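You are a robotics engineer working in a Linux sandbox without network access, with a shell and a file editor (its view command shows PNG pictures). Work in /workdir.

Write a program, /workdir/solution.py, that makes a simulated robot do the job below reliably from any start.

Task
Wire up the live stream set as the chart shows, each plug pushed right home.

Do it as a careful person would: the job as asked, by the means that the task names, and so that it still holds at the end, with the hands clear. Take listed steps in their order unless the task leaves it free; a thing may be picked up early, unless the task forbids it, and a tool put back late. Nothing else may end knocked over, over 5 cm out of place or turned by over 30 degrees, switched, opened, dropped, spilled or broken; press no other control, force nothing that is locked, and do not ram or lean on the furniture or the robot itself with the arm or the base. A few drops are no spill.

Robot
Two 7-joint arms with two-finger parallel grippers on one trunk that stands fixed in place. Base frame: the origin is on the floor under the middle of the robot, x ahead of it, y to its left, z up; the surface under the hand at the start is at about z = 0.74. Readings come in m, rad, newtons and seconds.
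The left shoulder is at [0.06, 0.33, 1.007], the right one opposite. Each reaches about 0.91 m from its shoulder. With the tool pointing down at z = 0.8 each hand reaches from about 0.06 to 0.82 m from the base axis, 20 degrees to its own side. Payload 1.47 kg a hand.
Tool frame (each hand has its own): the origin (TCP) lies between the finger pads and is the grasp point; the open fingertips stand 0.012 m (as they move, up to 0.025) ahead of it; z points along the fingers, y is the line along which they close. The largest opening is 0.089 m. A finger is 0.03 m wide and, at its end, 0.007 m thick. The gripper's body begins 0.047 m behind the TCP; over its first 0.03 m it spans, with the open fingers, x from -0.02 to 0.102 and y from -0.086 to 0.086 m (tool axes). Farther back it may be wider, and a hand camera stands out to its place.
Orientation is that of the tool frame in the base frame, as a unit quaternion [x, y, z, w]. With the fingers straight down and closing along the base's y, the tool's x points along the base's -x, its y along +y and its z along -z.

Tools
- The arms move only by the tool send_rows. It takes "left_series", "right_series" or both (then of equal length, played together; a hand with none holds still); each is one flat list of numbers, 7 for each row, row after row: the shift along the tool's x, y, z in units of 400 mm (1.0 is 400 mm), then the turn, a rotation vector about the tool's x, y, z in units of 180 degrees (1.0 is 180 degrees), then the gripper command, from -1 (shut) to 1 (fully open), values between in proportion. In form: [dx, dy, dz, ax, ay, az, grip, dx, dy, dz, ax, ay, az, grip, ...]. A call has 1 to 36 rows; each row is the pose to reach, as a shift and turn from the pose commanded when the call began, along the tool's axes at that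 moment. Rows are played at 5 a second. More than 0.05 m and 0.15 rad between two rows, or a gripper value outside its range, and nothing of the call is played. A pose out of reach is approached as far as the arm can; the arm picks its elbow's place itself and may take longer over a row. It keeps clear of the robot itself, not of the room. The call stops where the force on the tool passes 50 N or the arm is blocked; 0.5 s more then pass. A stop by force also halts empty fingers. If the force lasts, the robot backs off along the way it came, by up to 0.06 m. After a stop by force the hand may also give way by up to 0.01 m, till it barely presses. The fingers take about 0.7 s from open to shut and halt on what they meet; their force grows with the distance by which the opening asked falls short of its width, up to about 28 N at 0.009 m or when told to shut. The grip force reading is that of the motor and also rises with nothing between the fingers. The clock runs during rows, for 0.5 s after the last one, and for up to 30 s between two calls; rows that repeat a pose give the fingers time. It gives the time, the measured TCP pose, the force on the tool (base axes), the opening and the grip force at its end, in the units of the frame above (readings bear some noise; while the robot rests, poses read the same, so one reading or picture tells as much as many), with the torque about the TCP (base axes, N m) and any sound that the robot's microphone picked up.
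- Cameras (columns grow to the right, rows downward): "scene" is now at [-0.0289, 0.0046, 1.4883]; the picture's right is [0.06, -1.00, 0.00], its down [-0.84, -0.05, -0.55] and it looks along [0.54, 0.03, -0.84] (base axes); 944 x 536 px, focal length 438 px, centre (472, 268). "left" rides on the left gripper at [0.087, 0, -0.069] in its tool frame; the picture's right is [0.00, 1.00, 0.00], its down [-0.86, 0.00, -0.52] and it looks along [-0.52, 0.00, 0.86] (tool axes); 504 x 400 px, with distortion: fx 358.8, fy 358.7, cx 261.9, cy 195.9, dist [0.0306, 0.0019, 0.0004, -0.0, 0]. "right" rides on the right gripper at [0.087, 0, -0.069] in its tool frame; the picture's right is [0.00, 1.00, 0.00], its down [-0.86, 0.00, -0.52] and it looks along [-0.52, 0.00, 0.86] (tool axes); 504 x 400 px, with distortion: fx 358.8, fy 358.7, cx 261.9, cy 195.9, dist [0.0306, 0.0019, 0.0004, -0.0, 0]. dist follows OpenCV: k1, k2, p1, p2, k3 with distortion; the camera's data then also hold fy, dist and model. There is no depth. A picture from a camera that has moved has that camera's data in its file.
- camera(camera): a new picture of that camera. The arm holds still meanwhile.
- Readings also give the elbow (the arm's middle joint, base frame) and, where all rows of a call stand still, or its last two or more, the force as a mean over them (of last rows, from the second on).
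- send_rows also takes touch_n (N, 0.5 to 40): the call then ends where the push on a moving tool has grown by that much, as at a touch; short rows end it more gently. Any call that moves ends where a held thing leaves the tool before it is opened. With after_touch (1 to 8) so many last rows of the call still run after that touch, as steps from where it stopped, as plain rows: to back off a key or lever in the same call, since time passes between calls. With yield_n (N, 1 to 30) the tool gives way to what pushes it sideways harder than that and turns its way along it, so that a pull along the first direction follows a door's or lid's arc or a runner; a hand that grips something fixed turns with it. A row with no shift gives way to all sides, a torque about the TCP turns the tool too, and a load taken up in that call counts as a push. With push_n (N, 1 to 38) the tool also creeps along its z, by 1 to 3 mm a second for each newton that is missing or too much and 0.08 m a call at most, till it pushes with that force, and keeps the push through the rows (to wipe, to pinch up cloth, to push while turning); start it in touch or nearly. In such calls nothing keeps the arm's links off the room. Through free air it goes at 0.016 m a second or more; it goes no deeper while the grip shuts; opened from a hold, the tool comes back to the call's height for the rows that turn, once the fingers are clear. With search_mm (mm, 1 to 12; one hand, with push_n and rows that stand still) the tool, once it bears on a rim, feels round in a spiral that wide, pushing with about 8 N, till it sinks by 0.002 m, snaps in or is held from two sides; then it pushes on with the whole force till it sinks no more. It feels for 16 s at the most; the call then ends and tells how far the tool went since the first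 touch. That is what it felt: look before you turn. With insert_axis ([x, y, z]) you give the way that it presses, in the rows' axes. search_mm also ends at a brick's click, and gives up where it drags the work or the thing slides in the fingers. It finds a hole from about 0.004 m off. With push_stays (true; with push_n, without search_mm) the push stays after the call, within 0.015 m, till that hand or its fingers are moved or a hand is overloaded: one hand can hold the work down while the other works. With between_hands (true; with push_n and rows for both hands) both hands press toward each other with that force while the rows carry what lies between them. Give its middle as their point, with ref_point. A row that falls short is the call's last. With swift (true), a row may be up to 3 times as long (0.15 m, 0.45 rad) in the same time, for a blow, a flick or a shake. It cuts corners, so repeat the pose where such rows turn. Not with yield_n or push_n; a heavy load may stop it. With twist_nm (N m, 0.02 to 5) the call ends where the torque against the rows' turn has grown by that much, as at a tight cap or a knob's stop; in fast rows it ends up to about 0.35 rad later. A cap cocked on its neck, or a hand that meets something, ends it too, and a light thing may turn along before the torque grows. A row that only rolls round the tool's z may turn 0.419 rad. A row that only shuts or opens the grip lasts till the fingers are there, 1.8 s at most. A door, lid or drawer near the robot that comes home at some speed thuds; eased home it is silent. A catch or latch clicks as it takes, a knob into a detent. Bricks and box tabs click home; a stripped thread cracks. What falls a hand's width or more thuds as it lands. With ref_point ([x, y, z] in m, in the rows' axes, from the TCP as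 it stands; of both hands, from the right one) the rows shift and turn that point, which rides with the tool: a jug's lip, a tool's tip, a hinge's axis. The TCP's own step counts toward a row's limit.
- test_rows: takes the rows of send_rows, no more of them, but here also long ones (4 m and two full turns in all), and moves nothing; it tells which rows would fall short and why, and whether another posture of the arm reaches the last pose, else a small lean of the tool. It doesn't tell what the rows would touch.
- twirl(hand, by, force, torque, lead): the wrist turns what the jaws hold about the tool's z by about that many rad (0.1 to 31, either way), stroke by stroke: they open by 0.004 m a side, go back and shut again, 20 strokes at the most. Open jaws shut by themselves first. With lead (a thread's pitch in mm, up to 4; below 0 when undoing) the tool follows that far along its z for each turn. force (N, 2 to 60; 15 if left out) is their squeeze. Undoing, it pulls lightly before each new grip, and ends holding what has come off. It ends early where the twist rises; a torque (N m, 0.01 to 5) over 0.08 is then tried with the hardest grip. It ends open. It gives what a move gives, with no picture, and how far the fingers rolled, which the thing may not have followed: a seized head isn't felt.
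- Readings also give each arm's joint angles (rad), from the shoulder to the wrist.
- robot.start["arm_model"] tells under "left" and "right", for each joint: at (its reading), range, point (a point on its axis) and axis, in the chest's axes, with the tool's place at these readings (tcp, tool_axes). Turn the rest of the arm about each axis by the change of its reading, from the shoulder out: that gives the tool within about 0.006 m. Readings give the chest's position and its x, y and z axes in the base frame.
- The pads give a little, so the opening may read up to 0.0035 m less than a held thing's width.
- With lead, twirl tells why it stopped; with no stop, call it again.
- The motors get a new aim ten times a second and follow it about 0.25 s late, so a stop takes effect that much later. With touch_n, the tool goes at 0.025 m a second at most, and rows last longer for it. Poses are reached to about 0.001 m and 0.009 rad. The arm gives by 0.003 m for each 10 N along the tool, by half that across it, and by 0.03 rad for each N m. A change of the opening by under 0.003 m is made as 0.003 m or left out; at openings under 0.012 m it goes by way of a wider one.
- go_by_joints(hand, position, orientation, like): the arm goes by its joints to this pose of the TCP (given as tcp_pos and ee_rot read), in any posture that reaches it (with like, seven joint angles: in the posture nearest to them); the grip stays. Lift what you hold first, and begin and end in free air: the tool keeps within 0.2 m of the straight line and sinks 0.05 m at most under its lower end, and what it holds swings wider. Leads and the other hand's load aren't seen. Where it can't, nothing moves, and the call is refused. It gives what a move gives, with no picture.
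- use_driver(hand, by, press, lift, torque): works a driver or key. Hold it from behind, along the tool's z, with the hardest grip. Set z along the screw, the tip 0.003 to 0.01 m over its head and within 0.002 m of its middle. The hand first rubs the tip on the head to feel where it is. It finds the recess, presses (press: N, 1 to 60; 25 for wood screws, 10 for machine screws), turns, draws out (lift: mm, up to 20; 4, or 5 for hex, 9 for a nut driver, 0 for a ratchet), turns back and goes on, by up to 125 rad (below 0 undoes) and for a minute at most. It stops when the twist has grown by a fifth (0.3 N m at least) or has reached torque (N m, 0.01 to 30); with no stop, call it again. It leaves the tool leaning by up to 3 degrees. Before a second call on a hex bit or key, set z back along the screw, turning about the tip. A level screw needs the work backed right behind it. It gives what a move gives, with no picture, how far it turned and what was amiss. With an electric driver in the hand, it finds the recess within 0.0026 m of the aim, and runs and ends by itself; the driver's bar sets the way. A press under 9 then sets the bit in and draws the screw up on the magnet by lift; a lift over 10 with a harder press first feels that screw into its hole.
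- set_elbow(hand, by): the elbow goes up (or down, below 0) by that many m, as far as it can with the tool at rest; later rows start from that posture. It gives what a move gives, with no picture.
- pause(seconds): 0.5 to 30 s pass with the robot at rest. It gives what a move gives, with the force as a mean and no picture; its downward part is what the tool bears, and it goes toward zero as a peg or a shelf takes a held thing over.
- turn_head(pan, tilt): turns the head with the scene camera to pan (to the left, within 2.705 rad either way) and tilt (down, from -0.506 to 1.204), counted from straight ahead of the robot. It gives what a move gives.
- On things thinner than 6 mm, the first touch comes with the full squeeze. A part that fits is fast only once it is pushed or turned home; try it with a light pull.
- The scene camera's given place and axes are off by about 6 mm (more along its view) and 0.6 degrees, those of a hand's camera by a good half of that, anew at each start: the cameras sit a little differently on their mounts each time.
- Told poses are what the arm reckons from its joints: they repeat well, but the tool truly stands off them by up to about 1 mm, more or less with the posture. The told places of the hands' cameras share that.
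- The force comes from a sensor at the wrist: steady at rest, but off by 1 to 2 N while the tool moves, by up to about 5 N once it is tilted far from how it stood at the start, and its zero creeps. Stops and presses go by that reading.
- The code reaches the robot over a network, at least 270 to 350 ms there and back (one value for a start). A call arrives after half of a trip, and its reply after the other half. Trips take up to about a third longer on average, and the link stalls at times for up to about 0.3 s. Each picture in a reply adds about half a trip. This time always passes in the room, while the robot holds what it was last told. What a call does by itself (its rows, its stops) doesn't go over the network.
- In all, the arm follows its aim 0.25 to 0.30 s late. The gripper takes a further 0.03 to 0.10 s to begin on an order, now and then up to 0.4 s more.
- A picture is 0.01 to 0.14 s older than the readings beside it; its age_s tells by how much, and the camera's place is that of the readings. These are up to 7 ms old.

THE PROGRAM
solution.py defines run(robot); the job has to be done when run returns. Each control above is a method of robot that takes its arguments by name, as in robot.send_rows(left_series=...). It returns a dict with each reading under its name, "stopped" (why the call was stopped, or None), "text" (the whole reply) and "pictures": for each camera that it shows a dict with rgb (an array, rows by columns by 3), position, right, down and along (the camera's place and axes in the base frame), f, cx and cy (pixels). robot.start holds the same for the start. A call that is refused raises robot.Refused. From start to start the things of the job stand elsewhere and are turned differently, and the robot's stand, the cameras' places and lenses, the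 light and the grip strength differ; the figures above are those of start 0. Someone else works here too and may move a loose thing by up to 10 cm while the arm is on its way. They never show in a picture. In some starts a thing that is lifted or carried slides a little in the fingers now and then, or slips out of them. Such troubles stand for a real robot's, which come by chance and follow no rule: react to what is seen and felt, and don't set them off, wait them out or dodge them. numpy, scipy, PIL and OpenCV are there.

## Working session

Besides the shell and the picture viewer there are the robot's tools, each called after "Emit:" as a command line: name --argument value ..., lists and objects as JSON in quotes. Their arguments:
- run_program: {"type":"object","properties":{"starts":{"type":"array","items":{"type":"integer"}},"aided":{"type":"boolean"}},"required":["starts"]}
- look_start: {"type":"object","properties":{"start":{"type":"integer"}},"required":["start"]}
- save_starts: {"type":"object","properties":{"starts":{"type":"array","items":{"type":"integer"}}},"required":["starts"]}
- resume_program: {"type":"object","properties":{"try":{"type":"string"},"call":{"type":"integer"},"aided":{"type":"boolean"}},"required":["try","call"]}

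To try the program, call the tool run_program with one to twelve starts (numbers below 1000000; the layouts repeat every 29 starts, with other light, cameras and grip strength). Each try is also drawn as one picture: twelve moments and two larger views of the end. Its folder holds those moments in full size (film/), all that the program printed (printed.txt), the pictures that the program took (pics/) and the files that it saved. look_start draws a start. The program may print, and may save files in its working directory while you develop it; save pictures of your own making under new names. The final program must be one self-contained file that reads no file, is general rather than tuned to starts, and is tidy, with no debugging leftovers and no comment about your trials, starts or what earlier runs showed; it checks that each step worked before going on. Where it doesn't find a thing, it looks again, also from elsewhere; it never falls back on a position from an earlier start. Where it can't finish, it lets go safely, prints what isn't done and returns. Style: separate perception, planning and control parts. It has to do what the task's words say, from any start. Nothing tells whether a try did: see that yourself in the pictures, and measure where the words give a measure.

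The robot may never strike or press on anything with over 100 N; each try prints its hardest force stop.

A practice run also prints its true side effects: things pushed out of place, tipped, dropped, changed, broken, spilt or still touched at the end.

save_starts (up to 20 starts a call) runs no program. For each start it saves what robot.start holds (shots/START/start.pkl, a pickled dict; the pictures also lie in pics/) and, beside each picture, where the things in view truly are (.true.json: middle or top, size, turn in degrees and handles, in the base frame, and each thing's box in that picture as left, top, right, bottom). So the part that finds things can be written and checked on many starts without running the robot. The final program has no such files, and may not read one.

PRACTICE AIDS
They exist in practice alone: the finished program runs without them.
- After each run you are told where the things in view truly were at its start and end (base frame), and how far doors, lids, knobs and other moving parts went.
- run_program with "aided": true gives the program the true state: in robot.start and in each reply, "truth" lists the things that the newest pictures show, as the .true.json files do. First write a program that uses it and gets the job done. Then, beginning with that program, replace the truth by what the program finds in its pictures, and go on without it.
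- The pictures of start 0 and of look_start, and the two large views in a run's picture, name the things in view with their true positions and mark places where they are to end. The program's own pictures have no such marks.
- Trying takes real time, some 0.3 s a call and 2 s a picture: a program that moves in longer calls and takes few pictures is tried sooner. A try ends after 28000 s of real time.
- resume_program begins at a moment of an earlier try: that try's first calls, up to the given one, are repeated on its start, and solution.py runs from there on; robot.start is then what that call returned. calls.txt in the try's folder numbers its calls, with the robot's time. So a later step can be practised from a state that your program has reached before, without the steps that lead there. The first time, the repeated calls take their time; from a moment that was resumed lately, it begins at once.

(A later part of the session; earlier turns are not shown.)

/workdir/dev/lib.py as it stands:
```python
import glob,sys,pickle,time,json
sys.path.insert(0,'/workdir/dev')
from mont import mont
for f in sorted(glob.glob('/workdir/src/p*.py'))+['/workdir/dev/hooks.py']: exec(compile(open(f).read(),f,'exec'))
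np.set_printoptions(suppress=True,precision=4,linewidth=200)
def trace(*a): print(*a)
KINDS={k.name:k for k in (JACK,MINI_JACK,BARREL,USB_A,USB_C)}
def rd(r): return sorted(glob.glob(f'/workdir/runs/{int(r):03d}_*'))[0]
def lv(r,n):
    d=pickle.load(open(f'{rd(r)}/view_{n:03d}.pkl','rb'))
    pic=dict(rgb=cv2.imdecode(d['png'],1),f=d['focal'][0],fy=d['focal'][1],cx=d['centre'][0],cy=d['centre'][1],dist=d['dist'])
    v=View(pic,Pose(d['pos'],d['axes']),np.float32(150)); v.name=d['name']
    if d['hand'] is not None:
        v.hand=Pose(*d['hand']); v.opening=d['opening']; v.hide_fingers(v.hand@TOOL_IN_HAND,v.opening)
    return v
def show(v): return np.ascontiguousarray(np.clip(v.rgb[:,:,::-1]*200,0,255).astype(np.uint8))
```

```bash
cd /workdir && cat src/p1_camera.py; cat dev/hooks.py; cat dev/build.py; cat dev/sum.py
```

```text
# =============================================================================
# Perception: cameras
# =============================================================================

def told_camera_pose(picture):
    axes = np.array([picture["right"], picture["down"], picture["along"]], float).T
    return Pose(np.array(picture["position"], float), Rotation.from_matrix(axes).as_matrix())


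def table_grid(middle, reach, step, z):
    """A level grid of points, its rows along x and its columns along y."""
    x, y = (middle[i] + np.arange(-int(reach[i] / step), int(reach[i] / step) + 1) * step for i in (0, 1))
    return np.stack(np.broadcast_arrays(x[:, None], y[None], z), axis=-1)


def table_white(picture):
    """The colour of the table top, from the strip in front of the devices."""
    view = View(picture, told_camera_pose(picture), np.float32(1.0))
    strip = table_grid((0.46, 0.0), (0.07, 0.45), 4 * MM, TABLE_Z)
    colours = view.sample(view.rgb, strip)[view.sees(view.project(strip))]
    level = colours.mean(axis=1)
    return np.median(colours[level >= np.median(level)], axis=0)


class View:
    """A picture, in colours relative to the table top, with the lens and the pose of its camera."""

    def __init__(self, picture, pose, white):
        self.rgb = np.asarray(picture["rgb"], np.float32) / white
        self.grey = self.rgb.mean(axis=2)
        self.pose = pose
        self.focal = np.array([picture["f"], picture.get("fy", picture["f"])], float)
        self.centre = np.array([picture["cx"], picture["cy"]], float)
        self.distortion = np.array(picture.get("dist", np.zeros(5)), float)
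        self.unhidden = np.ones(self.grey.shape, np.float32)

    @cached_property
    def tint(self):
        """For each lead, how much of its hue each pixel holds."""
        chroma = self.rgb - self.grey[..., None]
        strength = (chroma ** 2).sum(axis=2)
        tints = {}
        for lead, colour in LEAD_COLOURS.items():
            own = np.float32(colour / np.mean(colour) - 1)
            along = chroma @ unit(own)
            tints[lead] = np.maximum(along - np.sqrt(np.maximum(strength - along ** 2, 0)), 0) / np.linalg.norm(own)
        return tints

    @cached_property
    def cover(self):
        """For each lead, the share of each pixel that it covers, whatever the shade."""
        return {lead: tint / (self.grey + np.float32(0.02)) for lead, tint in self.tint.items()}

    @cached_property
    def uncovered(self):
        return cv2.erode(self.unhidden * (self.any_lead() < 0.45), np.ones((3, 3)))

    def any_lead(self, but=None):
        return np.max([cover for lead, cover in self.cover.items() if lead != but], axis=0)

    def hide(self, corners, hidden=True):
        """Mark what lies behind a convex shape as hidden, or as not hidden after all."""
        pixels = np.clip(self.project(corners), -2000, 2000).round().astype(np.int32)
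        cv2.fillConvexPoly(self.unhidden, cv2.convexHull(pixels), float(not hidden))

    def hide_device(self, device, margin):
        for low, high in device.boxes:
            self.hide(device.frame.to_outer(box_corners(*zip(low - margin, high + margin))))

    def hide_fingers(self, tool, opening):
        end = np.interp(-opening, -np.array(list(FINGER_END)), list(FINGER_END.values()))
        for corners, side in product((LINKAGE_OUTLINE, *(box_corners(*box) for box in FINGER_BOXES)), (1, -1)):
            self.hide(tool.to_outer(np.multiply(corners, [1, side, -1]) * MM + [0, side * opening / 2, end]))

    def project(self, points, pose=None):
        local = (pose or self.pose).to_inner(points)
        depth = np.maximum(local[..., 2], 1e-3)
        x, y = local[..., 0] / depth, local[..., 1] / depth
        k1, k2, p1, p2, k3 = self.distortion
        r2 = x * x + y * y
        gain = 1 + r2 * (k1 + r2 * (k2 + r2 * k3))
        bent = np.stack([x * gain + 2 * p1 * x * y + p2 * (r2 + 2 * x * x),
                         y * gain + 2 * p2 * x * y + p1 * (r2 + 2 * y * y)], axis=-1)
        return bent * self.focal + self.centre

    def sees(self, pixels, margin=2):
        rows, columns = self.grey.shape
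        return np.all((pixels >= margin) & (pixels < [columns - margin, rows - margin]), axis=-1)

    def sample(self, image, points):
        """The image's values at a grid of points in space."""
        pixels = np.clip(self.project(points), -9, 9999).astype(np.float32)
        return cv2.remap(image, pixels, None, cv2.INTER_LINEAR)

    def at_height(self, point, z):
        """Where the sight line through a point meets the level z."""
        ray = point - self.pose.pos
        return self.pose.pos + ray * (z - self.pose.pos[2]) / ray[..., 2:]


def read_pixels(image, pixels):
    return map_coordinates(image, [pixels[..., 1], pixels[..., 0]], order=1, mode="nearest")


def find_edges(image, pixels, normals, reach):
    """Along each normal, the place where the image rises most, and by how much per pixel."""
    steps = np.arange(-reach, reach + 0.01, 0.5)
    profiles = read_pixels(image, pixels[:, None] + steps[:, None] * normals[:, None])
    slopes = profiles[:, 2:] - profiles[:, :-2]
    rise = slopes.max(axis=1)
    peak = steps[1:-1][slopes.argmax(axis=1)]
    weights = np.maximum(slopes - 0.5 * rise[:, None], 1e-9) * (abs(steps[1:-1] - peak[:, None]) <= 1.5)
    offset = weights @ steps[1:-1] / weights.sum(axis=1)
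    return pixels + offset[:, None] * normals, rise


def finger_edges(opening):
    """Points on the fingers' straight outlines in the tool frame, and points just further along them."""
    end = FINGER_END[min(FINGER_END, key=lambda known: abs(known - opening))]
    edges = (((-11, 0.26, -1.42), (11, 0.26, -1.42), 8),        # mm: x, out from the pad, back from the end
             ((-15.24, 0.26, 26), (-15.24, 0.26, 4), 8),
             ((15.55, 3, 0), (15.55, 5.5, 0), 4),
             ((15.55, 7.02, 3), (15.55, 7.02, 11), 6),
             ((7.48, 14.01, 12), (7.48, 14.01, 23), 6))
    points = np.vstack([np.linspace(a, b, count) for a, b, count in edges])
    along = np.vstack([np.tile(unit(np.subtract(b, a)), (count, 1)) for a, b, count in edges])

    def both_fingers(side_step):
        mirrored = [(points + side * side_step * along) * MM * [1, side, -1] + [0, side * opening / 2, end]
                    for side in (1, -1)]
        return np.vstack(mirrored)
    return both_fingers(0.0), both_fingers(0.5)


def calibrate_mount(shots, told_mount):
    """The true pose of a hand camera in the tool frame, from the outlines of the fingers.

    shots holds (picture, opening) pairs. Returns None if the outlines aren't seen clearly.
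    """
    scenes = []
    for picture, opening in shots:
        view = View(picture, told_mount, np.float32(1.0))
        points, further = finger_edges(opening)
        tangent = unit(view.project(further) - view.project(points))
        image = cv2.GaussianBlur(view.grey, (0, 0), 0.7)
        scenes.append((view, image, points, tangent[:, ::-1] * [1, -1]))

    grid = np.arange(-14, 14.1, 1.0) * MM
    shifts = np.stack(np.meshgrid(grid, grid, grid), axis=-1).reshape(-1, 3)
    contrast = np.zeros(len(shifts))
    for view, image, points, outward in scenes:
        pixels = view.project(points - shifts[:, None])
        levels = np.log(image + 8)
        step = read_pixels(levels, pixels + 3 * outward) - read_pixels(levels, pixels - 3 * outward)
        contrast += np.clip(step, -0.5, 0.9).sum(axis=1)
    change = np.r_[shifts[contrast.argmax()] @ told_mount.axes, 0, 0, 0]

    spread = np.r_[[5 * MM] * 3, [0.3 * DEG] * 3]
    for reach in (6, 4, 3):
        found = [find_edges(image, view.project(points, told_mount.nudged(change)), outward, reach)
                 for view, image, points, outward in scenes]

        def misses(trial):
            pose = told_mount.nudged(trial)
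            return np.concatenate([((view.project(points, pose) - edges) * outward).sum(axis=1)[rise > 8]
                                   for (view, _, points, outward), (edges, rise) in zip(scenes, found)])
        change = robust_fit(misses, change, spread, noise=0.35)
    fitting = np.sum(abs(misses(change)) < 0.8) / sum(len(scene[2]) for scene in scenes)
    return told_mount.nudged(change) if fitting > 0.7 else None


def robust_fit(misses, start, spread, noise, expected=0.0):
    """Least squares that discounts outliers and draws the unknowns toward what is expected."""
    def terms(trial):
        scaled = misses(trial) / noise
        return np.r_[np.sign(scaled) * np.sqrt(2 * np.log1p(scaled ** 2 / 2)), (trial - expected) / spread]
    return least_squares(terms, start, x_scale=spread, max_nfev=40).x




# ---- dev hooks
import pickle as _pickle, time as _time
np.set_printoptions(suppress=True, linewidth=200)
_LOG = {'f': None, 'n': 0, 't': 0.0, 'truth': None}
def mm(v): return np.round(np.asarray(v, float) * 1000, 1).tolist()
def deg(v): return np.round(np.asarray(v, float) / DEG, 1).tolist()
def dev(d): return None if d is None else (mm(d.x), mm(d.y), deg(d.yaw))
def trace(*a):
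    if _LOG['f'] is None: _LOG['f'] = open('log.txt', 'w')
    _LOG['f'].write(' '.join(str(x) for x in a) + '\n'); _LOG['f'].flush()
def trace_reply(arm, goal, reply):
    _LOG['t'] = reply['time']
    extra = [(k, v) for k, v in reply.items() if not k.startswith(('left', 'right', 'chest', 'head', 'text', 'pict', 'time', 'truth', 'stops')) and v is not None]
    extra += [(k, v) for k, v in reply.items() if 'reach' in k]
    e = goal.change_to(arm.pose)
    trace('      .', arm.name[0], reply['time'], mm(arm.pose.pos), deg(hand_angles(arm.name, arm.pose)), 'err', mm(e[:3]), deg(np.linalg.norm(e[3:])), 'F', np.round(arm.force @ arm.pose.axes, 1).tolist(), 'w', mm(arm.opening), 'J', np.round(reply[arm.name + '_joint angles'], 1).tolist(), str(extra)[:230] if extra else '')
def trace_view(name, view, arm):
    _LOG['n'] += 1
    trace('      view', _LOG['n'], name)
    rgb = np.clip(view.rgb * 150, 0, 255).round().astype(np.uint8)
    _pickle.dump(dict(name=name, png=cv2.imencode('.png', rgb)[1], pos=view.pose.pos, axes=view.pose.axes, focal=view.focal, centre=view.centre, dist=view.distortion,
                      hand=arm and (arm.pose.pos, arm.pose.axes), opening=arm and arm.opening), open('view_%03d.pkl' % _LOG['n'], 'wb'))
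def trace_grasp(link, arm, plug, grasp, place, cords):
    trace('  grasp', link, arm.name, 'firm' if grasp.firm else 'LOOSE' if grasp.free else 'BLOCKED', 'cost %.1f' % grasp.cost, 'open', mm(grasp.opening), 'angles', deg(hand_angles(arm.name, grasp.pose)), 'hold', mm(grasp.hold.pos), 'place', place and mm(place.pos))
    _pickle.dump(dict(lead=plug.lead, kind=plug.kind.name, plug=(plug.pose.pos, plug.pose.axes), hand=(grasp.pose.pos, grasp.pose.axes), opening=grasp.opening, cords=np.vstack(list(cords.values()))), open('grasp_%03d.pkl' % _LOG['n'], 'wb'))
def trace_hold(link, helper, device, roll, pose, taken):
    hp = pose.to_outer(hand_points(0.0)); f = hp[hand_points(0.0)[:, 2] < 0]
    trace('  hold', link, helper.name, 'roll', round(roll, 2), 'spot', mm(device.frame.to_inner(f[f[:, 2].argmin()])[:2]), 'z', np.round(pose.axes[:, 2], 2), 'cam', np.round(-pose.axes[:, 0], 2), 'room', mm(KDTree(taken).query(hp)[0].min()))
import sys,glob,re
src=''.join(open(f).read() for f in sorted(glob.glob('/workdir/src/p*.py')))
if len(sys.argv)>1 and sys.argv[1]=='final':
    src=''.join(l for l in src.splitlines(True) if not re.match(r'\s*trace(_\w+)?\(',l))
else:
    src+=open('/workdir/dev/hooks.py').read()
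compile(src,'solution.py','exec')
open('/workdir/solution.py','w').write(src); print(len(src.splitlines()),'lines')
import sys,glob,re
import numpy as np
for d in sorted(glob.glob(f'/workdir/runs/{int(sys.argv[1]):03d}_*')):
    L=open(d+'/log.txt').read().splitlines()
    print('==',d.split('/')[-1],open(d+'/printed.txt').read().strip())
    first={};last={};insp={};link=None;snaps=0
    for i,l in enumerate(L):
        if l.startswith('SETBACK') or l.startswith('  hold '): print('   ',i,l[:110])
        if "'heard'" in l and 'snap' in l: snaps+=1
        for w in ('thud','crack','leant','left the','slid','slip'):
            if w in l and l.startswith('      .'): print('   !',i,l[:30],l[l.index('[(')-1:][:200])
        m=re.match(r'device (.*?) \(.*\((.*), (.*), (.*)\)$',l)
        if m: first.setdefault(m[1],np.array(m.groups()[1:],float))
        m=re.match(r'inspect (.* to (microphone|mixer|charger|phone dock|ring light) \w+) .*\(.*\((.*), (.*), (.*)\)$',l)
        if m: last[m[2]]=np.array(m.groups()[2:],float); link=m[1]; insp[link]=L[i+1].split()[2:4]
    print('    snaps',snaps,'gaps',[ (-float(v[1].strip('[,'))) for v in insp.values()],'minfit',min(float(v[0]) for v in insp.values()))
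    print('    moved',{k[:3]:(round(float(np.hypot(*(last[k]-first[k])[:2]))),round(float((last[k]-first[k])[2]),1)) for k in last})
```

```bash
cd /workdir && ls runs | tail -20; grep -nE "SETBACK|NEXT|GRASP|grasp|rank|HOOK|examined" runs/036_start139/log.txt | cut -c1-220 | tail -90
```

```text
032_start138
032_start139
032_start148
032_start149
032_start150
032_start153
033_start150
034_start5
035_start138
035_start142
035_start150
035_start18
035_start43
035_start7
036_start127
036_start138
036_start139
036_start150
036_start153
036_start63
247:  rank yellow lead to charger LAMP buried 0.00 hemmed 0.00 fence 0.5
248:NEXT blue lead to phone dock POWER
256:  examined ('USB-C', [460.2, -17.1, 744.8], -64.1, 'rough off', [-0.2, -0.9, 0.0])
258:  grasp blue lead to phone dock POWER right firm cost 1.0 open 24.0 angles [-64.1, -0.0, 0.0] hold [20.0, 0.0, -21.7] place None
298:  rank green lead to mixer LIVE buried 0.54 hemmed 0.00 fence 0.5
299:  rank green lead to phone dock AUDIO buried 0.07 hemmed 0.00 fence 0.5
300:  rank red lead to mixer POWER buried 0.56 hemmed 0.00 fence 0.0
301:  rank red lead to charger SOUND buried 0.63 hemmed 0.00 fence 0.0
302:  rank yellow lead to ring light POWER buried 0.00 hemmed 0.00 fence 0.0
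303:  rank yellow lead to charger LAMP buried 0.00 hemmed 0.00 fence 0.0
304:NEXT yellow lead to charger LAMP
312:  examined ('barrel', [574.1, -163.7, 746.5], -24.7, 'rough off', [1.9, -2.3, 0.0])
315:  grasp yellow lead to charger LAMP left firm cost 1.0 open 23.0 angles [-24.7, -0.0, -0.0] hold [20.0, 0.0, -20.0] place None
356:  rank green lead to mixer LIVE buried 0.54 hemmed 0.00 fence 0.5
357:  rank green lead to phone dock AUDIO buried 0.07 hemmed 0.00 fence 0.5
358:  rank red lead to mixer POWER buried 0.56 hemmed 0.00 fence 0.0
359:  rank red lead to charger SOUND buried 0.52 hemmed 0.00 fence 0.0
360:  rank yellow lead to ring light POWER buried 0.00 hemmed 0.00 fence 0.0
361:NEXT yellow lead to ring light POWER
369:  examined ('barrel', [531.6, -243.3, 746.5], -71.6, 'rough off', [0.4, -2.7, 0.0])
371:  grasp yellow lead to ring light POWER right firm cost 1.0 open 23.0 angles [-71.6, -0.0, 0.0] hold [20.0, 0.0, -20.0] place None
406:  rank green lead to mixer LIVE buried 0.54 hemmed 0.00 fence 0.5
407:  rank green lead to phone dock AUDIO buried 0.06 hemmed 0.00 fence 0.5
408:  rank red lead to mixer POWER buried 0.56 hemmed 0.00 fence 0.0
409:  rank red lead to charger SOUND buried 0.52 hemmed 0.00 fence 0.0
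410:NEXT red lead to charger SOUND
419:  examined ('USB-A', [526.9, 190.3, 745.1], 30.0, 'rough off', [3.1, 1.7, -0.0])
421:  grasp red lead to charger SOUND left firm cost 1.0 open 28.0 angles [30.0, 0.0, -0.0] hold [20.0, 0.0, -21.4] place None
460:  rank green lead to mixer LIVE buried 0.00 hemmed 0.00 fence 0.0
461:  rank green lead to phone dock AUDIO buried 0.00 hemmed 1.00 fence 0.0
462:  rank red lead to mixer POWER buried 1.46 hemmed 0.00 fence 0.0
463:NEXT green lead to mixer LIVE
471:  examined ('mini jack', [576.9, 237.3, 746.0], -9.0, 'rough off', [1.1, 0.7, 0.0])
473:  grasp green lead to mixer LIVE left firm cost 1.0 open 22.0 angles [-9.0, 0.0, 0.0] hold [20.0, 0.0, -20.5] place None
518:  rank green lead to phone dock AUDIO buried 0.00 hemmed 1.00 fence 0.0
519:  rank red lead to mixer POWER buried 0.83 hemmed 0.00 fence 0.0
520:NEXT red lead to mixer POWER
528:  examined ('USB-C', [489.5, 308.2, 744.8], 60.7, 'rough off', [0.5, 1.8, 0.0])
530:  grasp red lead to mixer POWER left firm cost 1.0 open 24.0 angles [60.7, -0.0, -0.0] hold [20.0, 0.0, -21.7] place None
574:  rank green lead to phone dock AUDIO buried 0.00 hemmed 1.00 fence 0.0
575:NEXT green lead to phone dock AUDIO
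583:  examined ('mini jack', [587.8, 111.9, 746.0], 9.4, 'rough off', [0.2, 0.1, 0.0])
593:  grasp green lead to phone dock AUDIO left LOOSE cost 27.9 open 17.0 angles [-50.3, 0.0, 0.0] hold [181.1, 0.0, -19.0] place [550.5, 176.0, 746.0]
602:SETBACK ['green lead to phone dock AUDIO'] the plug had to be laid out first
614:  rank green lead to phone dock AUDIO buried 0.00 hemmed 0.00 fence 0.0
615:NEXT green lead to phone dock AUDIO
623:  examined ('mini jack', [457.9, 154.7, 746.0], -93.5, 'rough off', [0.1, 1.3, 0.0])
634:  grasp green lead to phone dock AUDIO right LOOSE cost 13.1 open 17.0 angles [-79.4, 0.0, 0.0] hold [92.1, 0.0, -19.0] place [570.4, -51.0, 746.0]
646:SETBACK ['green lead to phone dock AUDIO'] the plug had to be laid out first
657:  rank green lead to phone dock AUDIO buried 0.00 hemmed 1.00 fence 0.0
658:NEXT green lead to phone dock AUDIO
666:  examined ('mini jack', [527.9, -41.7, 746.0], -41.0, 'rough off', [-3.9, 1.7, 0.0])
668:  grasp green lead to phone dock AUDIO right LOOSE cost 6.0 open 22.0 angles [-41.0, -0.0, -0.0] hold [38.0, -0.0, -20.5] place [590.4, -91.0, 746.0]
678:SETBACK ['green lead to phone dock AUDIO'] the plug had to be laid out first
695:  rank green lead to phone dock AUDIO buried 0.00 hemmed 1.00 fence 0.0
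696:NEXT green lead to phone dock AUDIO
705:  examined ('mini jack', [570.2, -89.9, 746.4], -40.0, 'rough off', [-0.2, -0.1, -0.4])
714:  grasp green lead to phone dock AUDIO right LOOSE cost 17.4 open 17.0 angles [-65.3, 0.0, 0.0] hold [118.0, 0.0, -19.0] place [550.3, 9.0, 746.0]
725:SETBACK ['green lead to phone dock AUDIO'] the plug had to be laid out first
756:  rank green lead to phone dock AUDIO buried 0.00 hemmed 1.00 fence 0.0
757:NEXT green lead to phone dock AUDIO
766:  examined ('mini jack', [525.0, -28.3, 749.3], -28.0, 'rough off', [1.0, 0.3, -3.3])
768:  grasp green lead to phone dock AUDIO right LOOSE cost 7.9 open 17.0 angles [-44.1, 0.0, 0.0] hold [61.0, 0.0, -19.0] place [522.7, 31.5, 746.0]
778:SETBACK ['green lead to phone dock AUDIO'] the plug had to be laid out first
789:  rank green lead to phone dock AUDIO buried 0.00 hemmed 0.70 fence 0.0
790:NEXT green lead to phone dock AUDIO
798:  examined ('mini jack', [511.4, 35.0, 746.0], -12.9, 'rough off', [2.6, -1.0, 0.0])
807:  grasp green lead to phone dock AUDIO right BLOCKED cost 30.5 open 13.0 angles [-26.1, 0.0, 0.0] hold [126.9, 0.0, -19.0] place [531.7, 70.4, 746.0]
810:SETBACK ['green lead to phone dock AUDIO'] the fingers came down on something
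824:  rank green lead to phone dock AUDIO buried 0.00 hemmed 0.87 fence 0.0
825:NEXT green lead to phone dock AUDIO
833:  examined ('mini jack', [512.9, 36.1, 746.0], -16.7, 'rough off', [3.1, -2.1, 0.0])
842:  grasp green lead to phone dock AUDIO right LOOSE cost 19.6 open 14.5 angles [-20.5, 0.0, 0.0] hold [120.5, 0.0, -19.0] place [552.6, -16.5, 746.0]
851:SETBACK ['green lead to phone dock AUDIO'] the plug had to be laid out first
862:  rank green lead to phone dock AUDIO buried 0.00 hemmed 0.00 fence 0.0
863:NEXT green lead to phone dock AUDIO
871:  examined ('mini jack', [502.2, 63.8, 746.0], -2.6, 'rough off', [1.8, 0.2, 0.0])
880:  grasp green lead to phone dock AUDIO right LOOSE cost 13.6 open 13.7 angles [-1.7, 0.0, 0.0] hold [83.2, 0.0, -19.0] place [537.6, 7.5, 746.0]
890:SETBACK ['green lead to phone dock AUDIO'] the plug had to be laid out first
901:  rank green lead to phone dock AUDIO buried 0.00 hemmed 0.17 fence 0.0
902:NEXT green lead to phone dock AUDIO
910:  examined ('mini jack', [525.9, 9.6, 746.5], -16.9, 'rough off', [-1.9, 0.4, -0.5])
912:  grasp green lead to phone dock AUDIO right LOOSE cost 8.4 open 14.5 angles [-17.5, 0.0, 0.0] hold [56.1, 0.0, -19.0] place [474.7, 1.6, 746.0]
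922:SETBACK ['green lead to phone dock AUDIO'] the plug had to be laid out first
934:  rank green lead to phone dock AUDIO buried 0.00 hemmed 0.00 fence 0.0
935:NEXT green lead to phone dock AUDIO
943:  examined ('mini jack', [453.8, 5.2, 746.0], -40.0, 'rough off', [0.2, -1.2, 0.0])
945:  grasp green lead to phone dock AUDIO right firm cost 1.0 open 22.0 angles [-40.0, 0.0, 0.0] hold [20.0, 0.0, -20.5] place None
982:SETBACK [] the fingers came down on something
994:SETBACK [] the right hand was stopped: stopped in row 7 (right hand): the force on the tool passed its limit at 92 N (the readings are from after the stop); the commanded pose is now the measured one
```

```bash
cd /workdir && sed -n 575,680p runs/036_start139/log.txt | cut -c1-260
```

```text
NEXT green lead to phone dock AUDIO
      . l 595.5 [549.8, 112.0, 860.3] [0.1, 0.2, 0.1] err [-0.2, 0.0, -0.7] 0.3 F [-0.3, 0.7, -0.1] w 88.7 J [1.1, 0.5, -0.8, 1.9, 0.4, 0.9, -3.0] 
      view 94 left
      . l 598.1 [621.4, 156.6, 851.6] [-0.3, -0.2, -0.2] err [0.4, -0.4, 0.6] 0.5 F [-0.0, 0.8, -0.1] w 88.7 J [0.7, 0.6, -0.5, 1.7, 0.3, 1.0, -3.1] 
      view 95 left
      . l 600.7 [620.9, 66.7, 850.5] [0.2, -0.2, 0.2] err [-0.1, -0.3, -0.5] 0.4 F [-0.1, 0.7, -0.1] w 88.7 J [0.8, 0.7, -0.5, 1.5, 0.3, 1.0, -2.9] 
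      view 96 left
  measure mini jack 0.38 [0.3, -0.1, -0.9] [-0.0, 2.2, -0.4]
  examined ('mini jack', [587.8, 111.9, 746.0], 9.4, 'rough off', [0.2, 0.1, 0.0])
      . l 604.2 [444.8, 94.5, 862.1] [0.2, 0.3, 0.0] err [-0.1, -0.0, 1.1] 0.4 F [0.0, 0.8, -0.1] w 88.7 J [1.1, 0.1, -0.5, 2.3, 0.1, 0.8, -2.6] 
      view 97 left
      . l 606.8 [515.3, 139.6, 850.9] [-0.3, -0.1, 0.1] err [0.4, 0.1, -0.1] 0.4 F [-0.2, 0.8, -0.3] w 88.7 J [1.0, 0.3, -0.6, 2.1, 0.2, 0.8, -2.9] 
      view 98 left
      . l 609.4 [515.0, 49.5, 851.1] [-0.1, -0.1, -0.5] err [0.1, -0.0, 0.1] 0.5 F [-0.2, 0.9, -0.2] w 88.7 J [1.1, 0.4, -0.5, 1.9, 0.3, 0.9, -2.8] 
      view 99 left
      . l 615.6 [298.5, 499.7, 982.9] [65.3, 0.0, 0.2] err [-0.9, 1.2, 2.9] 0.3 F [0.8, 0.2, -0.0] w 88.7 J [0.3, -0.9, -0.7, 2.5, -0.5, 1.4, -2.1] 
      test right [435.5, 315.8, 768.0] [-50.6, 0.0, 0.0] right hand would fall short: row 3 (row 3: the arm is stretched; short by 0.026 m and 0.0 rad; no clear posture reaches the last pose from here; it does with the tool turned by [0.524, -0.052, 0.0] ra
      test left [435.5, 315.8, 768.0] [-50.6, 0.0, 0.0] every row is in reach
  grasp green lead to phone dock AUDIO left LOOSE cost 27.9 open 17.0 angles [-50.3, 0.0, 0.0] hold [181.1, 0.0, -19.0] place [550.5, 176.0, 746.0]
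      . l 622.3 [428.9, 132.2, 789.0] [-50.6, -0.0, 0.3] err [0.3, -0.6, -1.5] 0.4 F [-0.6, 0.5, -0.0] w 16.4 J [2.3, -0.6, -1.8, 2.4, -0.9, 0.8, -2.9] 
      . l 624.4 [429.7, 133.4, 765.5] [-50.1, 0.3, -0.1] err [-0.1, 0.8, 0.0] 0.4 F [-0.8, 0.5, -0.0] w 16.4 J [2.4, -0.7, -1.9, 2.4, -1.0, 0.8, -2.8] 
      . l 626.3 [429.5, 133.4, 765.5] [-50.1, 0.3, -0.1] err [-0.3, 0.7, 0.0] 0.4 F [-0.4, 0.6, -0.0] w 3.1 J [2.4, -0.7, -1.9, 2.4, -1.0, 0.8, -2.8] 
  width 3.1 z 0.0
      . l 630.8 [435.5, 316.2, 783.1] [-50.5, 0.3, 0.0] err [-0.3, 0.2, 0.1] 0.3 F [-0.2, 0.3, -0.0] w 3.1 J [1.7, -1.5, -1.5, 2.5, -1.5, 1.6, -3.1] 
      . l 632.4 [435.9, 315.3, 768.7] [-50.4, -0.1, -0.5] err [0.6, -0.1, 0.7] 0.5 F [-0.3, 0.1, 1.1] w 3.1 J [1.7, -1.5, -1.6, 2.5, -1.5, 1.5, -3.1] 
      . l 634.1 [435.9, 315.7, 768.5] [-50.4, -0.0, -0.4] err [0.3, 0.2, 0.5] 0.4 F [-0.7, 0.4, 0.0] w 20.5 J [1.7, -1.5, -1.6, 2.5, -1.5, 1.5, -3.1] 
      . l 635.8 [435.1, 315.9, 847.6] [-50.6, -0.2, -0.2] err [-0.3, -0.3, 0.6] 0.3 F [-0.5, 0.5, -0.3] w 20.5 J [1.7, -1.5, -1.3, 2.4, -1.3, 1.7, -3.1] 
SETBACK ['green lead to phone dock AUDIO'] the plug had to be laid out first
      . l 637.7 [435.0, 316.1, 847.1] [-50.4, -0.0, -0.1] err [-0.2, 0.0, -0.5] 0.2 F [-0.7, 0.1, -0.3] w 88.7 J [1.7, -1.5, -1.3, 2.4, -1.3, 1.7, -3.1] 
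      . l 645.3 [360.4, 315.0, 997.4] [-50.9, 0.0, 0.0] err [0.9, -0.3, -0.2] 0.4 F [-0.6, 0.6, -0.7] w 88.7 J [1.6, -1.4, -0.9, 2.4, -0.9, 1.9, -3.0] 
      . l 650.2 [301.2, 500.3, 980.8] [65.0, 0.0, 0.2] err [0.8, -1.0, 0.8] 0.2 F [0.6, 0.2, 0.1] w 88.7 J [0.8, -1.3, -0.9, 2.5, -0.9, 1.8, -1.7] 
      swung left [301.7, 500.1, 980.3] [0.5, -0.2, -0.5] [-0.049 -0.7   -0.459  2.541 -0.309  1.265 -2.321]
      view 100 scene
  changed microphone 0.0
  changed mixer 0.0
  changed charger 0.0
  changed phone dock 0.0
  changed ring light 0.0
  loose green [(0.82, 'mini jack', [458.0, 156.0], -92.8)]
  rank green lead to phone dock AUDIO buried 0.00 hemmed 0.00 fence 0.0
NEXT green lead to phone dock AUDIO
      . l 657.1 [420.3, 155.6, 862.7] [0.2, -0.3, -0.1] err [0.3, -0.4, 1.7] 0.4 F [-0.2, 0.6, -0.3] w 88.7 J [0.6, -0.1, -0.2, 2.5, -0.0, 0.8, -2.7] 
      view 101 left
      . l 659.7 [489.9, 200.2, 850.5] [-0.1, 0.2, -0.1] err [-0.1, 0.2, -0.5] 0.3 F [-0.0, 0.6, -0.3] w 88.7 J [0.5, 0.1, -0.3, 2.3, 0.0, 0.8, -2.9] 
      view 102 left
      . l 662.3 [489.5, 109.6, 851.3] [-0.2, -0.2, 0.0] err [-0.5, -0.4, 0.3] 0.3 F [0.1, 0.9, -0.3] w 88.7 J [0.6, 0.2, -0.2, 2.2, 0.0, 0.8, -2.7] 
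      view 103 left
  measure mini jack 0.68 [0.1, -0.0, -0.2] [0.0, -1.0, -0.4]
  examined ('mini jack', [457.9, 154.7, 746.0], -93.5, 'rough off', [0.1, 1.3, 0.0])
      . l 667.1 [299.4, 499.7, 980.9] [65.1, 0.1, 0.1] err [-0.5, 0.4, 0.9] 0.1 F [0.5, 0.0, -0.3] w 88.7 J [-0.0, -0.7, -0.5, 2.5, -0.3, 1.3, -2.3] 
      test right [552.4, -51.0, 768.0] [0.1, 0.0, 0.0] every row is in reach
      . l 670.9 [427.0, 261.0, 860.4] [0.1, -0.0, 0.2] err [0.6, 0.2, -0.6] 0.3 F [0.3, 0.6, -0.0] w 88.7 J [0.6, -0.2, -0.4, 2.5, -0.1, 0.8, -2.9] 
      view 104 left
      . l 673.9 [496.5, 306.1, 851.4] [0.1, -0.0, 0.2] err [0.1, 0.3, 0.4] 0.3 F [0.1, 0.8, -0.5] w 88.7 J [-0.3, 0.1, 0.4, 2.3, -0.0, 0.8, -3.1] 
      view 105 left
      . l 676.5 [496.0, 215.5, 851.1] [-0.2, -0.0, -0.3] err [-0.4, -0.3, 0.1] 0.4 F [-0.2, 0.5, -0.2] w 88.7 J [-0.2, 0.1, 0.4, 2.3, -0.1, 0.8, -2.8] 
      view 106 left
      . l 681.8 [299.9, 499.9, 980.3] [65.0, 0.1, 0.1] err [-0.1, 0.0, 0.3] 0.1 F [0.6, -0.2, -0.3] w 88.7 J [-0.7, -0.6, 0.1, 2.6, 0.0, 1.2, -2.7] 
      test right [478.2, -51.1, 768.0] [0.1, 0.0, 0.0] every row is in reach
  grasp green lead to phone dock AUDIO right LOOSE cost 13.1 open 17.0 angles [-79.4, 0.0, 0.0] hold [92.1, 0.0, -19.0] place [570.4, -51.0, 746.0]
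      . r 688.8 [455.2, 232.9, 789.9] [-79.4, -0.0, 0.2] err [0.0, 0.4, -0.6] 0.2 F [0.3, 0.0, 0.4] w 17.0 J [0.8, 1.0, 0.3, 1.1, -0.3, 1.1, -0.7] 
      . r 691.0 [454.9, 232.5, 765.4] [-79.4, -0.0, 0.2] err [0.4, 0.1, -0.1] 0.2 F [0.3, 0.2, 0.3] w 17.0 J [0.8, 1.0, 0.3, 1.1, -0.3, 1.1, -0.7] 
      . r 692.7 [455.0, 232.5, 765.7] [-79.5, 0.1, -0.4] err [0.4, 0.2, 0.2] 0.4 F [0.6, -0.0, 0.2] w 3.7 J [0.8, 1.0, 0.3, 1.1, -0.3, 1.1, -0.7] 
  width 3.7 z 0.2
      . r 694.4 [456.7, 275.5, 775.5] [-79.4, -0.1, -0.2] err [6.9, -2.5, -2.0] 0.3 F [0.1, 0.5, -0.2] w 3.7 J [0.9, 1.4, 0.2, 0.4, -0.2, 1.4, -0.7] [('right hand out of reach, approached as far as the arm can', 'row 4 (row 4: the arm is stretched; short by 0.
      . r 695.7 [456.1, 274.5, 813.7] [-79.4, 0.2, 0.0] err [-21.6, 325.7, 30.7] 79.5 F [0.5, 0.3, 0.4] w 3.7 J [1.0, 1.3, 0.2, 0.4, -0.2, 1.4, -0.7] [('right hand out of reach, approached as far as the arm can', 'row 2 (row 2: the arm is stretched; short by 0
      . r 703.8 [465.8, 133.2, 793.4] [-45.2, 0.1, 0.2] err [0.1, 0.0, -0.5] 0.3 F [0.3, 0.1, 0.5] w 3.7 J [0.6, 0.7, 0.3, 1.6, -0.3, 0.9, -1.3] 
      . r 711.9 [475.5, -8.0, 773.9] [-10.6, -0.2, 0.0] err [0.2, 0.0, -0.2] 0.3 F [0.3, 0.4, -0.2] w 3.7 J [0.2, 0.5, 0.4, 2.0, -0.3, 0.7, -2.1] 
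      . r 715.0 [478.6, -50.5, 767.7] [-0.1, 0.0, 0.2] err [0.4, 0.6, -0.3] 0.3 F [0.8, 0.6, -0.0] w 3.7 J [0.1, 0.5, 0.5, 2.1, -0.4, 0.6, -2.3] 
      . r 716.6 [478.3, -51.6, 768.1] [0.3, -0.0, 0.2] err [0.1, -0.5, 0.1] 0.3 F [0.4, 0.4, 0.1] w 20.5 J [0.1, 0.5, 0.5, 2.1, -0.4, 0.6, -2.3] 
      . r 718.3 [478.6, -51.0, 846.9] [0.3, -0.1, 0.2] err [0.4, 0.1, -0.1] 0.4 F [0.2, -0.4, 0.2] w 20.5 J [0.0, 0.3, 0.6, 2.1, -0.2, 0.8, -2.4] 
SETBACK ['green lead to phone dock AUDIO'] the plug had to be laid out first
      . r 720.2 [478.2, -50.9, 846.4] [0.3, 0.0, -0.3] err [-0.4, 0.1, -0.5] 0.3 F [0.5, -0.1, 0.4] w 88.7 J [0.0, 0.3, 0.6, 2.1, -0.2, 0.8, -2.4] 
      . r 728.7 [361.2, -50.8, 997.9] [0.3, 0.3, 0.3] err [1.2, 0.2, 1.0] 0.5 F [0.3, -0.1, 0.4] w 88.7 J [0.1, -0.3, 0.6, 2.2, 0.2, 1.2, -2.5] 
      . r 732.5 [298.8, -500.1, 980.7] [-65.3, 0.0, -0.2] err [-0.4, -1.1, 0.7] 0.3 F [0.3, 0.3, 0.2] w 88.7 J [-0.5, -0.6, -0.1, 2.6, -0.1, 1.2, -2.6] 
      view 107 scene
  changed microphone 0.0
  changed mixer 0.0
  changed charger 0.0
  changed phone dock 0.0
  changed ring light 0.0
  loose green [(0.63, 'mini jack', [524.0, -40.0], -41.5)]
  rank green lead to phone dock AUDIO buried 0.00 hemmed 1.00 fence 0.0
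NEXT green lead to phone dock AUDIO
      . r 738.1 [486.2, -39.3, 861.3] [0.1, -0.1, -0.0] err [0.2, 0.7, 0.3] 0.2 F [0.7, -0.3, 0.2] w 88.7 J [0.2, 0.3, 0.5, 2.0, -0.2, 0.9, -2.4] 
      view 108 right
      . r 740.8 [557.3, 4.8, 850.7] [0.1, 0.0, -0.1] err [-0.7, -0.2, -0.3] 0.2 F [0.4, -0.1, 0.4] w 88.7 J [0.3, 0.6, 0.4, 1.6, -0.3, 1.0, -2.4] 
      view 109 right
      . r 743.4 [558.0, -84.3, 851.2] [0.1, 0.0, 0.0] err [0.0, 0.7, 0.2] 0.1 F [0.4, 0.1, 0.3] w 88.7 J [0.1, 0.4, 0.4, 1.8, -0.2, 0.9, -2.5] 
      view 110 right
  measure mini jack 0.58 [0.0, 0.0, -0.3] [0.0, 1.6, 0.3]
  examined ('mini jack', [527.9, -41.7, 746.0], -41.0, 'rough off', [-3.9, 1.7, 0.0])
      test right [552.4, -91.0, 768.0] [0.1, 0.0, 0.0] every row is in reach
  grasp green lead to phone dock AUDIO right LOOSE cost 6.0 open 22.0 angles [-41.0, -0.0, -0.0] hold [38.0, -0.0, -20.5] place [590.4, -91.0, 746.0]
      . r 748.8 [509.8, -25.7, 791.5] [-41.2, 0.1, -0.0] err [0.2, 0.2, -0.0] 0.3 F [0.6, 0.1, 0.3] w 22.0 J [0.3, 0.5, 0.3, 1.9, -0.2, 0.7, -1.7] 
      . r 751.1 [509.0, -25.4, 767.0] [-41.2, 0.1, -0.0] err [-0.6, -0.1, 0.5] 0.3 F [0.3, 0.1, 0.3] w 22.0 J [0.3, 0.6, 0.3, 1.9, -0.3, 0.7, -1.7] 
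      . r 753.1 [509.0, -25.4, 767.2] [-41.2, 0.1, -0.0] err [-0.6, -0.1, 0.7] 0.3 F [0.3, -0.0, 0.4] w 11.5 J [0.3, 0.6, 0.3, 1.9, -0.3, 0.7, -1.7] 
  width 11.5 z 0.7
      . r 754.8 [474.0, 7.1, 779.7] [-41.4, -0.1, 0.1] err [1.7, 1.5, 1.2] 0.4 F [3.2, 2.6, 0.2] w 11.5 J [0.4, 0.5, 0.3, 2.0, -0.3, 0.7, -1.6] 
      . r 758.5 [550.9, -90.6, 781.4] [0.3, 0.3, 0.1] err [-1.5, 0.4, -1.6] 0.4 F [0.5, 0.4, 0.7] w 11.5 J [0.1, 0.6, 0.4, 1.9, -0.3, 0.7, -2.5] 
      . r 760.2 [552.8, -90.4, 769.5] [0.3, -0.5, 0.1] err [0.4, 0.6, 1.5] 0.5 F [2.2, -0.0, 2.8] w 11.5 J [0.1, 0.6, 0.4, 1.9, -0.3, 0.7, -2.5] 
      . r 761.9 [552.1, -90.9, 768.4] [0.3, -0.5, 0.1] err [-0.3, 0.1, 0.4] 0.5 F [0.2, -0.2, 0.5] w 23.6 J [0.1, 0.6, 0.4, 1.9, -0.3, 0.7, -2.5] 
      . r 763.5 [551.9, -90.7, 847.2] [0.3, -0.5, 0.1] err [-0.5, 0.3, 0.2] 0.5 F [0.6, -0.8, -0.0] w 23.6 J [0.0, 0.4, 0.5, 1.9, -0.2, 0.9, -2.5] 
SETBACK ['green lead to phone dock AUDIO'] the plug had to be laid out first
      . r 765.4 [552.6, -90.6, 846.9] [0.3, 0.3, 0.0] err [0.7, 0.1, -0.3] 0.3 F [0.6, -0.3, 0.4] w 88.3 J [0.0, 0.4, 0.5, 1.9, -0.2, 0.9, -2.5] 
      . r 776.1 [359.3, -89.9, 997.2] [0.3, 0.2, 0.0] err [-0.7, 0.8, 0.0] 0.2 F [0.5, -0.1, 0.2] w 88.3 J [0.1, -0.4, 0.5, 2.3, 0.2, 1.2, -2.6] 
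```

```bash
cd /workdir && cat dev/vv.py dev/ld2.py; for r in 30 31 32 35 36; do python3 dev/sum.py $r | grep -E "==|SETBACK" | cut -c1-130; done
```

```text
from ld2 import *
r=sys.argv[1]; ims=[]
for n in sys.argv[2:]:
    v=lv2(r,*map(int,n.split(":"))); im=show(v); im=np.ascontiguousarray(im[130:410,220:724] if v.name=='scene' else im[::-1,::-1]); cv2.putText(im,n,(5,20),0,0.7,(0,0,255),2); ims.append(im)
mont(ims,'../v/b.png',min(3,len(ims)),1.0)
from lib import *
import re
def rdir(r,s): return f'/workdir/runs/{int(r):03d}_start{s}'
def lv2(r,s,n):
    d=pickle.load(open(f'{rdir(r,s)}/view_{n:03d}.pkl','rb'))
    pic=dict(rgb=cv2.imdecode(d['png'],1),f=d['focal'][0],fy=d['focal'][1],cx=d['centre'][0],cy=d['centre'][1],dist=d['dist'])
    v=View(pic,Pose(d['pos'],d['axes']),np.float32(150)); v.name=d['name']
    if d['hand'] is not None:
        v.hand=Pose(*d['hand']); v.opening=d['opening']; v.hide_fingers(v.hand@TOOL_IN_HAND,v.opening)
    return v
def devices_of(r,s):
    D={}
    for l in open(rdir(r,s)+'/log.txt'):
        m=re.match(r'device (.*?) \(.*\((.*), (.*), (.*)\)$',l)
        if m and m[1] not in D: D[m[1]]=Device(DEVICES[m[1]],float(m[2])*MM,float(m[3])*MM,float(m[4])*DEG)
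    return D
== 030_start135 
== 030_start136 
    337 SETBACK ['green lead to mixer LIVE'] the plug had to be laid out first
== 030_start138 
== 030_start139 Not done: green lead to phone dock AUDIO
    617 SETBACK ['green lead to phone dock AUDIO'] no hand can take the plug
    648 SETBACK ['green lead to phone dock AUDIO'] no hand can take the plug
    679 SETBACK ['green lead to phone dock AUDIO'] no hand can take the plug
    710 SETBACK ['green lead to phone dock AUDIO'] no hand can take the plug
    741 SETBACK ['green lead to phone dock AUDIO'] no hand can take the plug
    772 SETBACK ['green lead to phone dock AUDIO'] no hand can take the plug
    803 SETBACK ['green lead to phone dock AUDIO'] no hand can take the plug
    834 SETBACK ['green lead to phone dock AUDIO'] no hand can take the plug
    865 SETBACK ['green lead to phone dock AUDIO'] no hand can take the plug
    896 SETBACK ['green lead to phone dock AUDIO'] no hand can take the plug
    927 SETBACK ['green lead to phone dock AUDIO'] no hand can take the plug
    958 SETBACK ['green lead to phone dock AUDIO'] no hand can take the plug
== 030_start142 
    263 SETBACK ['yellow lead to ring light POWER'] the plug has slid in the fingers
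    590 SETBACK ['red lead to mixer POWER'] the push was stopped
== 030_start143 Not done: green lead to phone dock AUDIO
    611 SETBACK ['green lead to phone dock AUDIO'] no hand can take the plug
    636 SETBACK ['green lead to phone dock AUDIO'] no hand can take the plug
    661 SETBACK ['green lead to phone dock AUDIO'] no hand can take the plug
    686 SETBACK ['green lead to phone dock AUDIO'] no hand can take the plug
    711 SETBACK ['green lead to phone dock AUDIO'] no hand can take the plug
    736 SETBACK ['green lead to phone dock AUDIO'] no hand can take the plug
    761 SETBACK ['green lead to phone dock AUDIO'] no hand can take the plug
    786 SETBACK ['green lead to phone dock AUDIO'] no hand can take the plug
    811 SETBACK ['green lead to phone dock AUDIO'] no hand can take the plug
    836 SETBACK ['green lead to phone dock AUDIO'] no hand can take the plug
    861 SETBACK ['green lead to phone dock AUDIO'] no hand can take the plug
    886 SETBACK ['green lead to phone dock AUDIO'] no hand can take the plug
== 031_start138 
== 031_start139 
    373 SETBACK ['yellow lead to ring light POWER'] the plug has slid in the fingers
    638 SETBACK ['green lead to phone dock AUDIO'] the plug had to be laid out first
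    675 SETBACK ['green lead to phone dock AUDIO'] the fingers came down on something
    714 SETBACK ['green lead to phone dock AUDIO'] the fingers came down on something
    756 SETBACK ['green lead to phone dock AUDIO'] the plug had to be laid out first
== 031_start142 
== 031_start143 
    624 SETBACK ['green lead to phone dock AUDIO'] the plug had to be laid out first
    657 SETBACK ['green lead to phone dock AUDIO'] the plug had to be laid out first
== 032_start138 
== 032_start139 
    608 SETBACK ['green lead to phone dock AUDIO'] the plug had to be laid out first
== 032_start148 
== 032_start149 
    594 SETBACK ['green lead to mixer LIVE'] the plug had to be laid out first
== 032_start150 Not done: green lead to mixer LIVE
    404 SETBACK ['yellow lead to ring light POWER'] the plug had to be laid out first
    603 SETBACK ['green lead to mixer LIVE'] the plug had to be laid out first
== 032_start153 
    375 SETBACK ['red lead to mixer POWER'] the left hand was stopped: stopped in row 5 (left hand): the held thing le
== 035_start138 []
== 036_start127 
    563 SETBACK ['green lead to mixer LIVE'] the plug had to be laid out first
    651 SETBACK ['green lead to phone dock AUDIO'] the plug had to be laid out first
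== 036_start138 
== 036_start139 Not done: green lead to phone dock AUDIO
    601 SETBACK ['green lead to phone dock AUDIO'] the plug had to be laid out first
    645 SETBACK ['green lead to phone dock AUDIO'] the plug had to be laid out first
    677 SETBACK ['green lead to phone dock AUDIO'] the plug had to be laid out first
    724 SETBACK ['green lead to phone dock AUDIO'] the plug had to be laid out first
    777 SETBACK ['green lead to phone dock AUDIO'] the plug had to be laid out first
    809 SETBACK ['green lead to phone dock AUDIO'] the fingers came down on something
    850 SETBACK ['green lead to phone dock AUDIO'] the plug had to be laid out first
    889 SETBACK ['green lead to phone dock AUDIO'] the plug had to be laid out first
    921 SETBACK ['green lead to phone dock AUDIO'] the plug had to be laid out first
    981 SETBACK [] the fingers came down on something
    993 SETBACK [] the right hand was stopped: stopped in row 7 (right hand): the force on the tool passed its limit a
== 036_start150 
    418 SETBACK ['yellow lead to ring light POWER'] the plug had to be laid out first
    627 SETBACK ['green lead to phone dock AUDIO'] the plug had to be laid out first
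    724 SETBACK ['green lead to mixer LIVE'] the plug had to be laid out first
    762 SETBACK ['green lead to mixer LIVE'] the plug had to be laid out first
== 036_start153 
    393 SETBACK ['red lead to mixer POWER'] the left hand was stopped: stopped in row 5 (left hand): the held thing le
== 036_start63 
    451 SETBACK ['yellow lead to ring light POWER'] the plug had to be laid out first
    541 SETBACK ['green lead to mixer LIVE'] the plug had to be laid out first
    581 SETBACK ['green lead to mixer LIVE'] the plug had to be laid out first
    622 SETBACK ['yellow lead to charger LAMP'] the plug had to be laid out first
    703 SETBACK ['green lead to phone dock AUDIO'] the plug had to be laid out firstTraceback (most recent call last):
  File "/workdir/dev/sum.py", line 16, in <module>
    print('    snaps',snaps,'gaps',[ (-float(v[1].strip('[,'))) for v in insp.values()],'minfit',min(float(v[0]) for v in insp.values()))
                                                                                                 ~~~^^^^^^^^^^^^^^^^^^^^^^^^^^^^^^^^^^^^
ValueError: min() iterable argument is empty
```

```bash
cd /workdir && grep -E "view [0-9]+ scene" runs/036_start139/log.txt | awk '{print $2}' | tr '\n' ' '; echo; grep -E "view [0-9]+ scene" runs/036_start63/log.txt | awk '{print $2}' | tr '\n' ' '; cd dev; python3 vv.py 36 $(grep -E "view [0-9]+ scene" ../runs/036_start139/log.txt | awk '{print "139:"$2}' | sed -n 2,13p | tr '\n' ' ')
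```

```text
1 7 16 27 37 46 55 63 72 82 91 100 107 111 120 129 136 143 150 154 165 193 
1 7 16 27 36 47 56 65 69 77 84 91 98 106 110 124 138 
```

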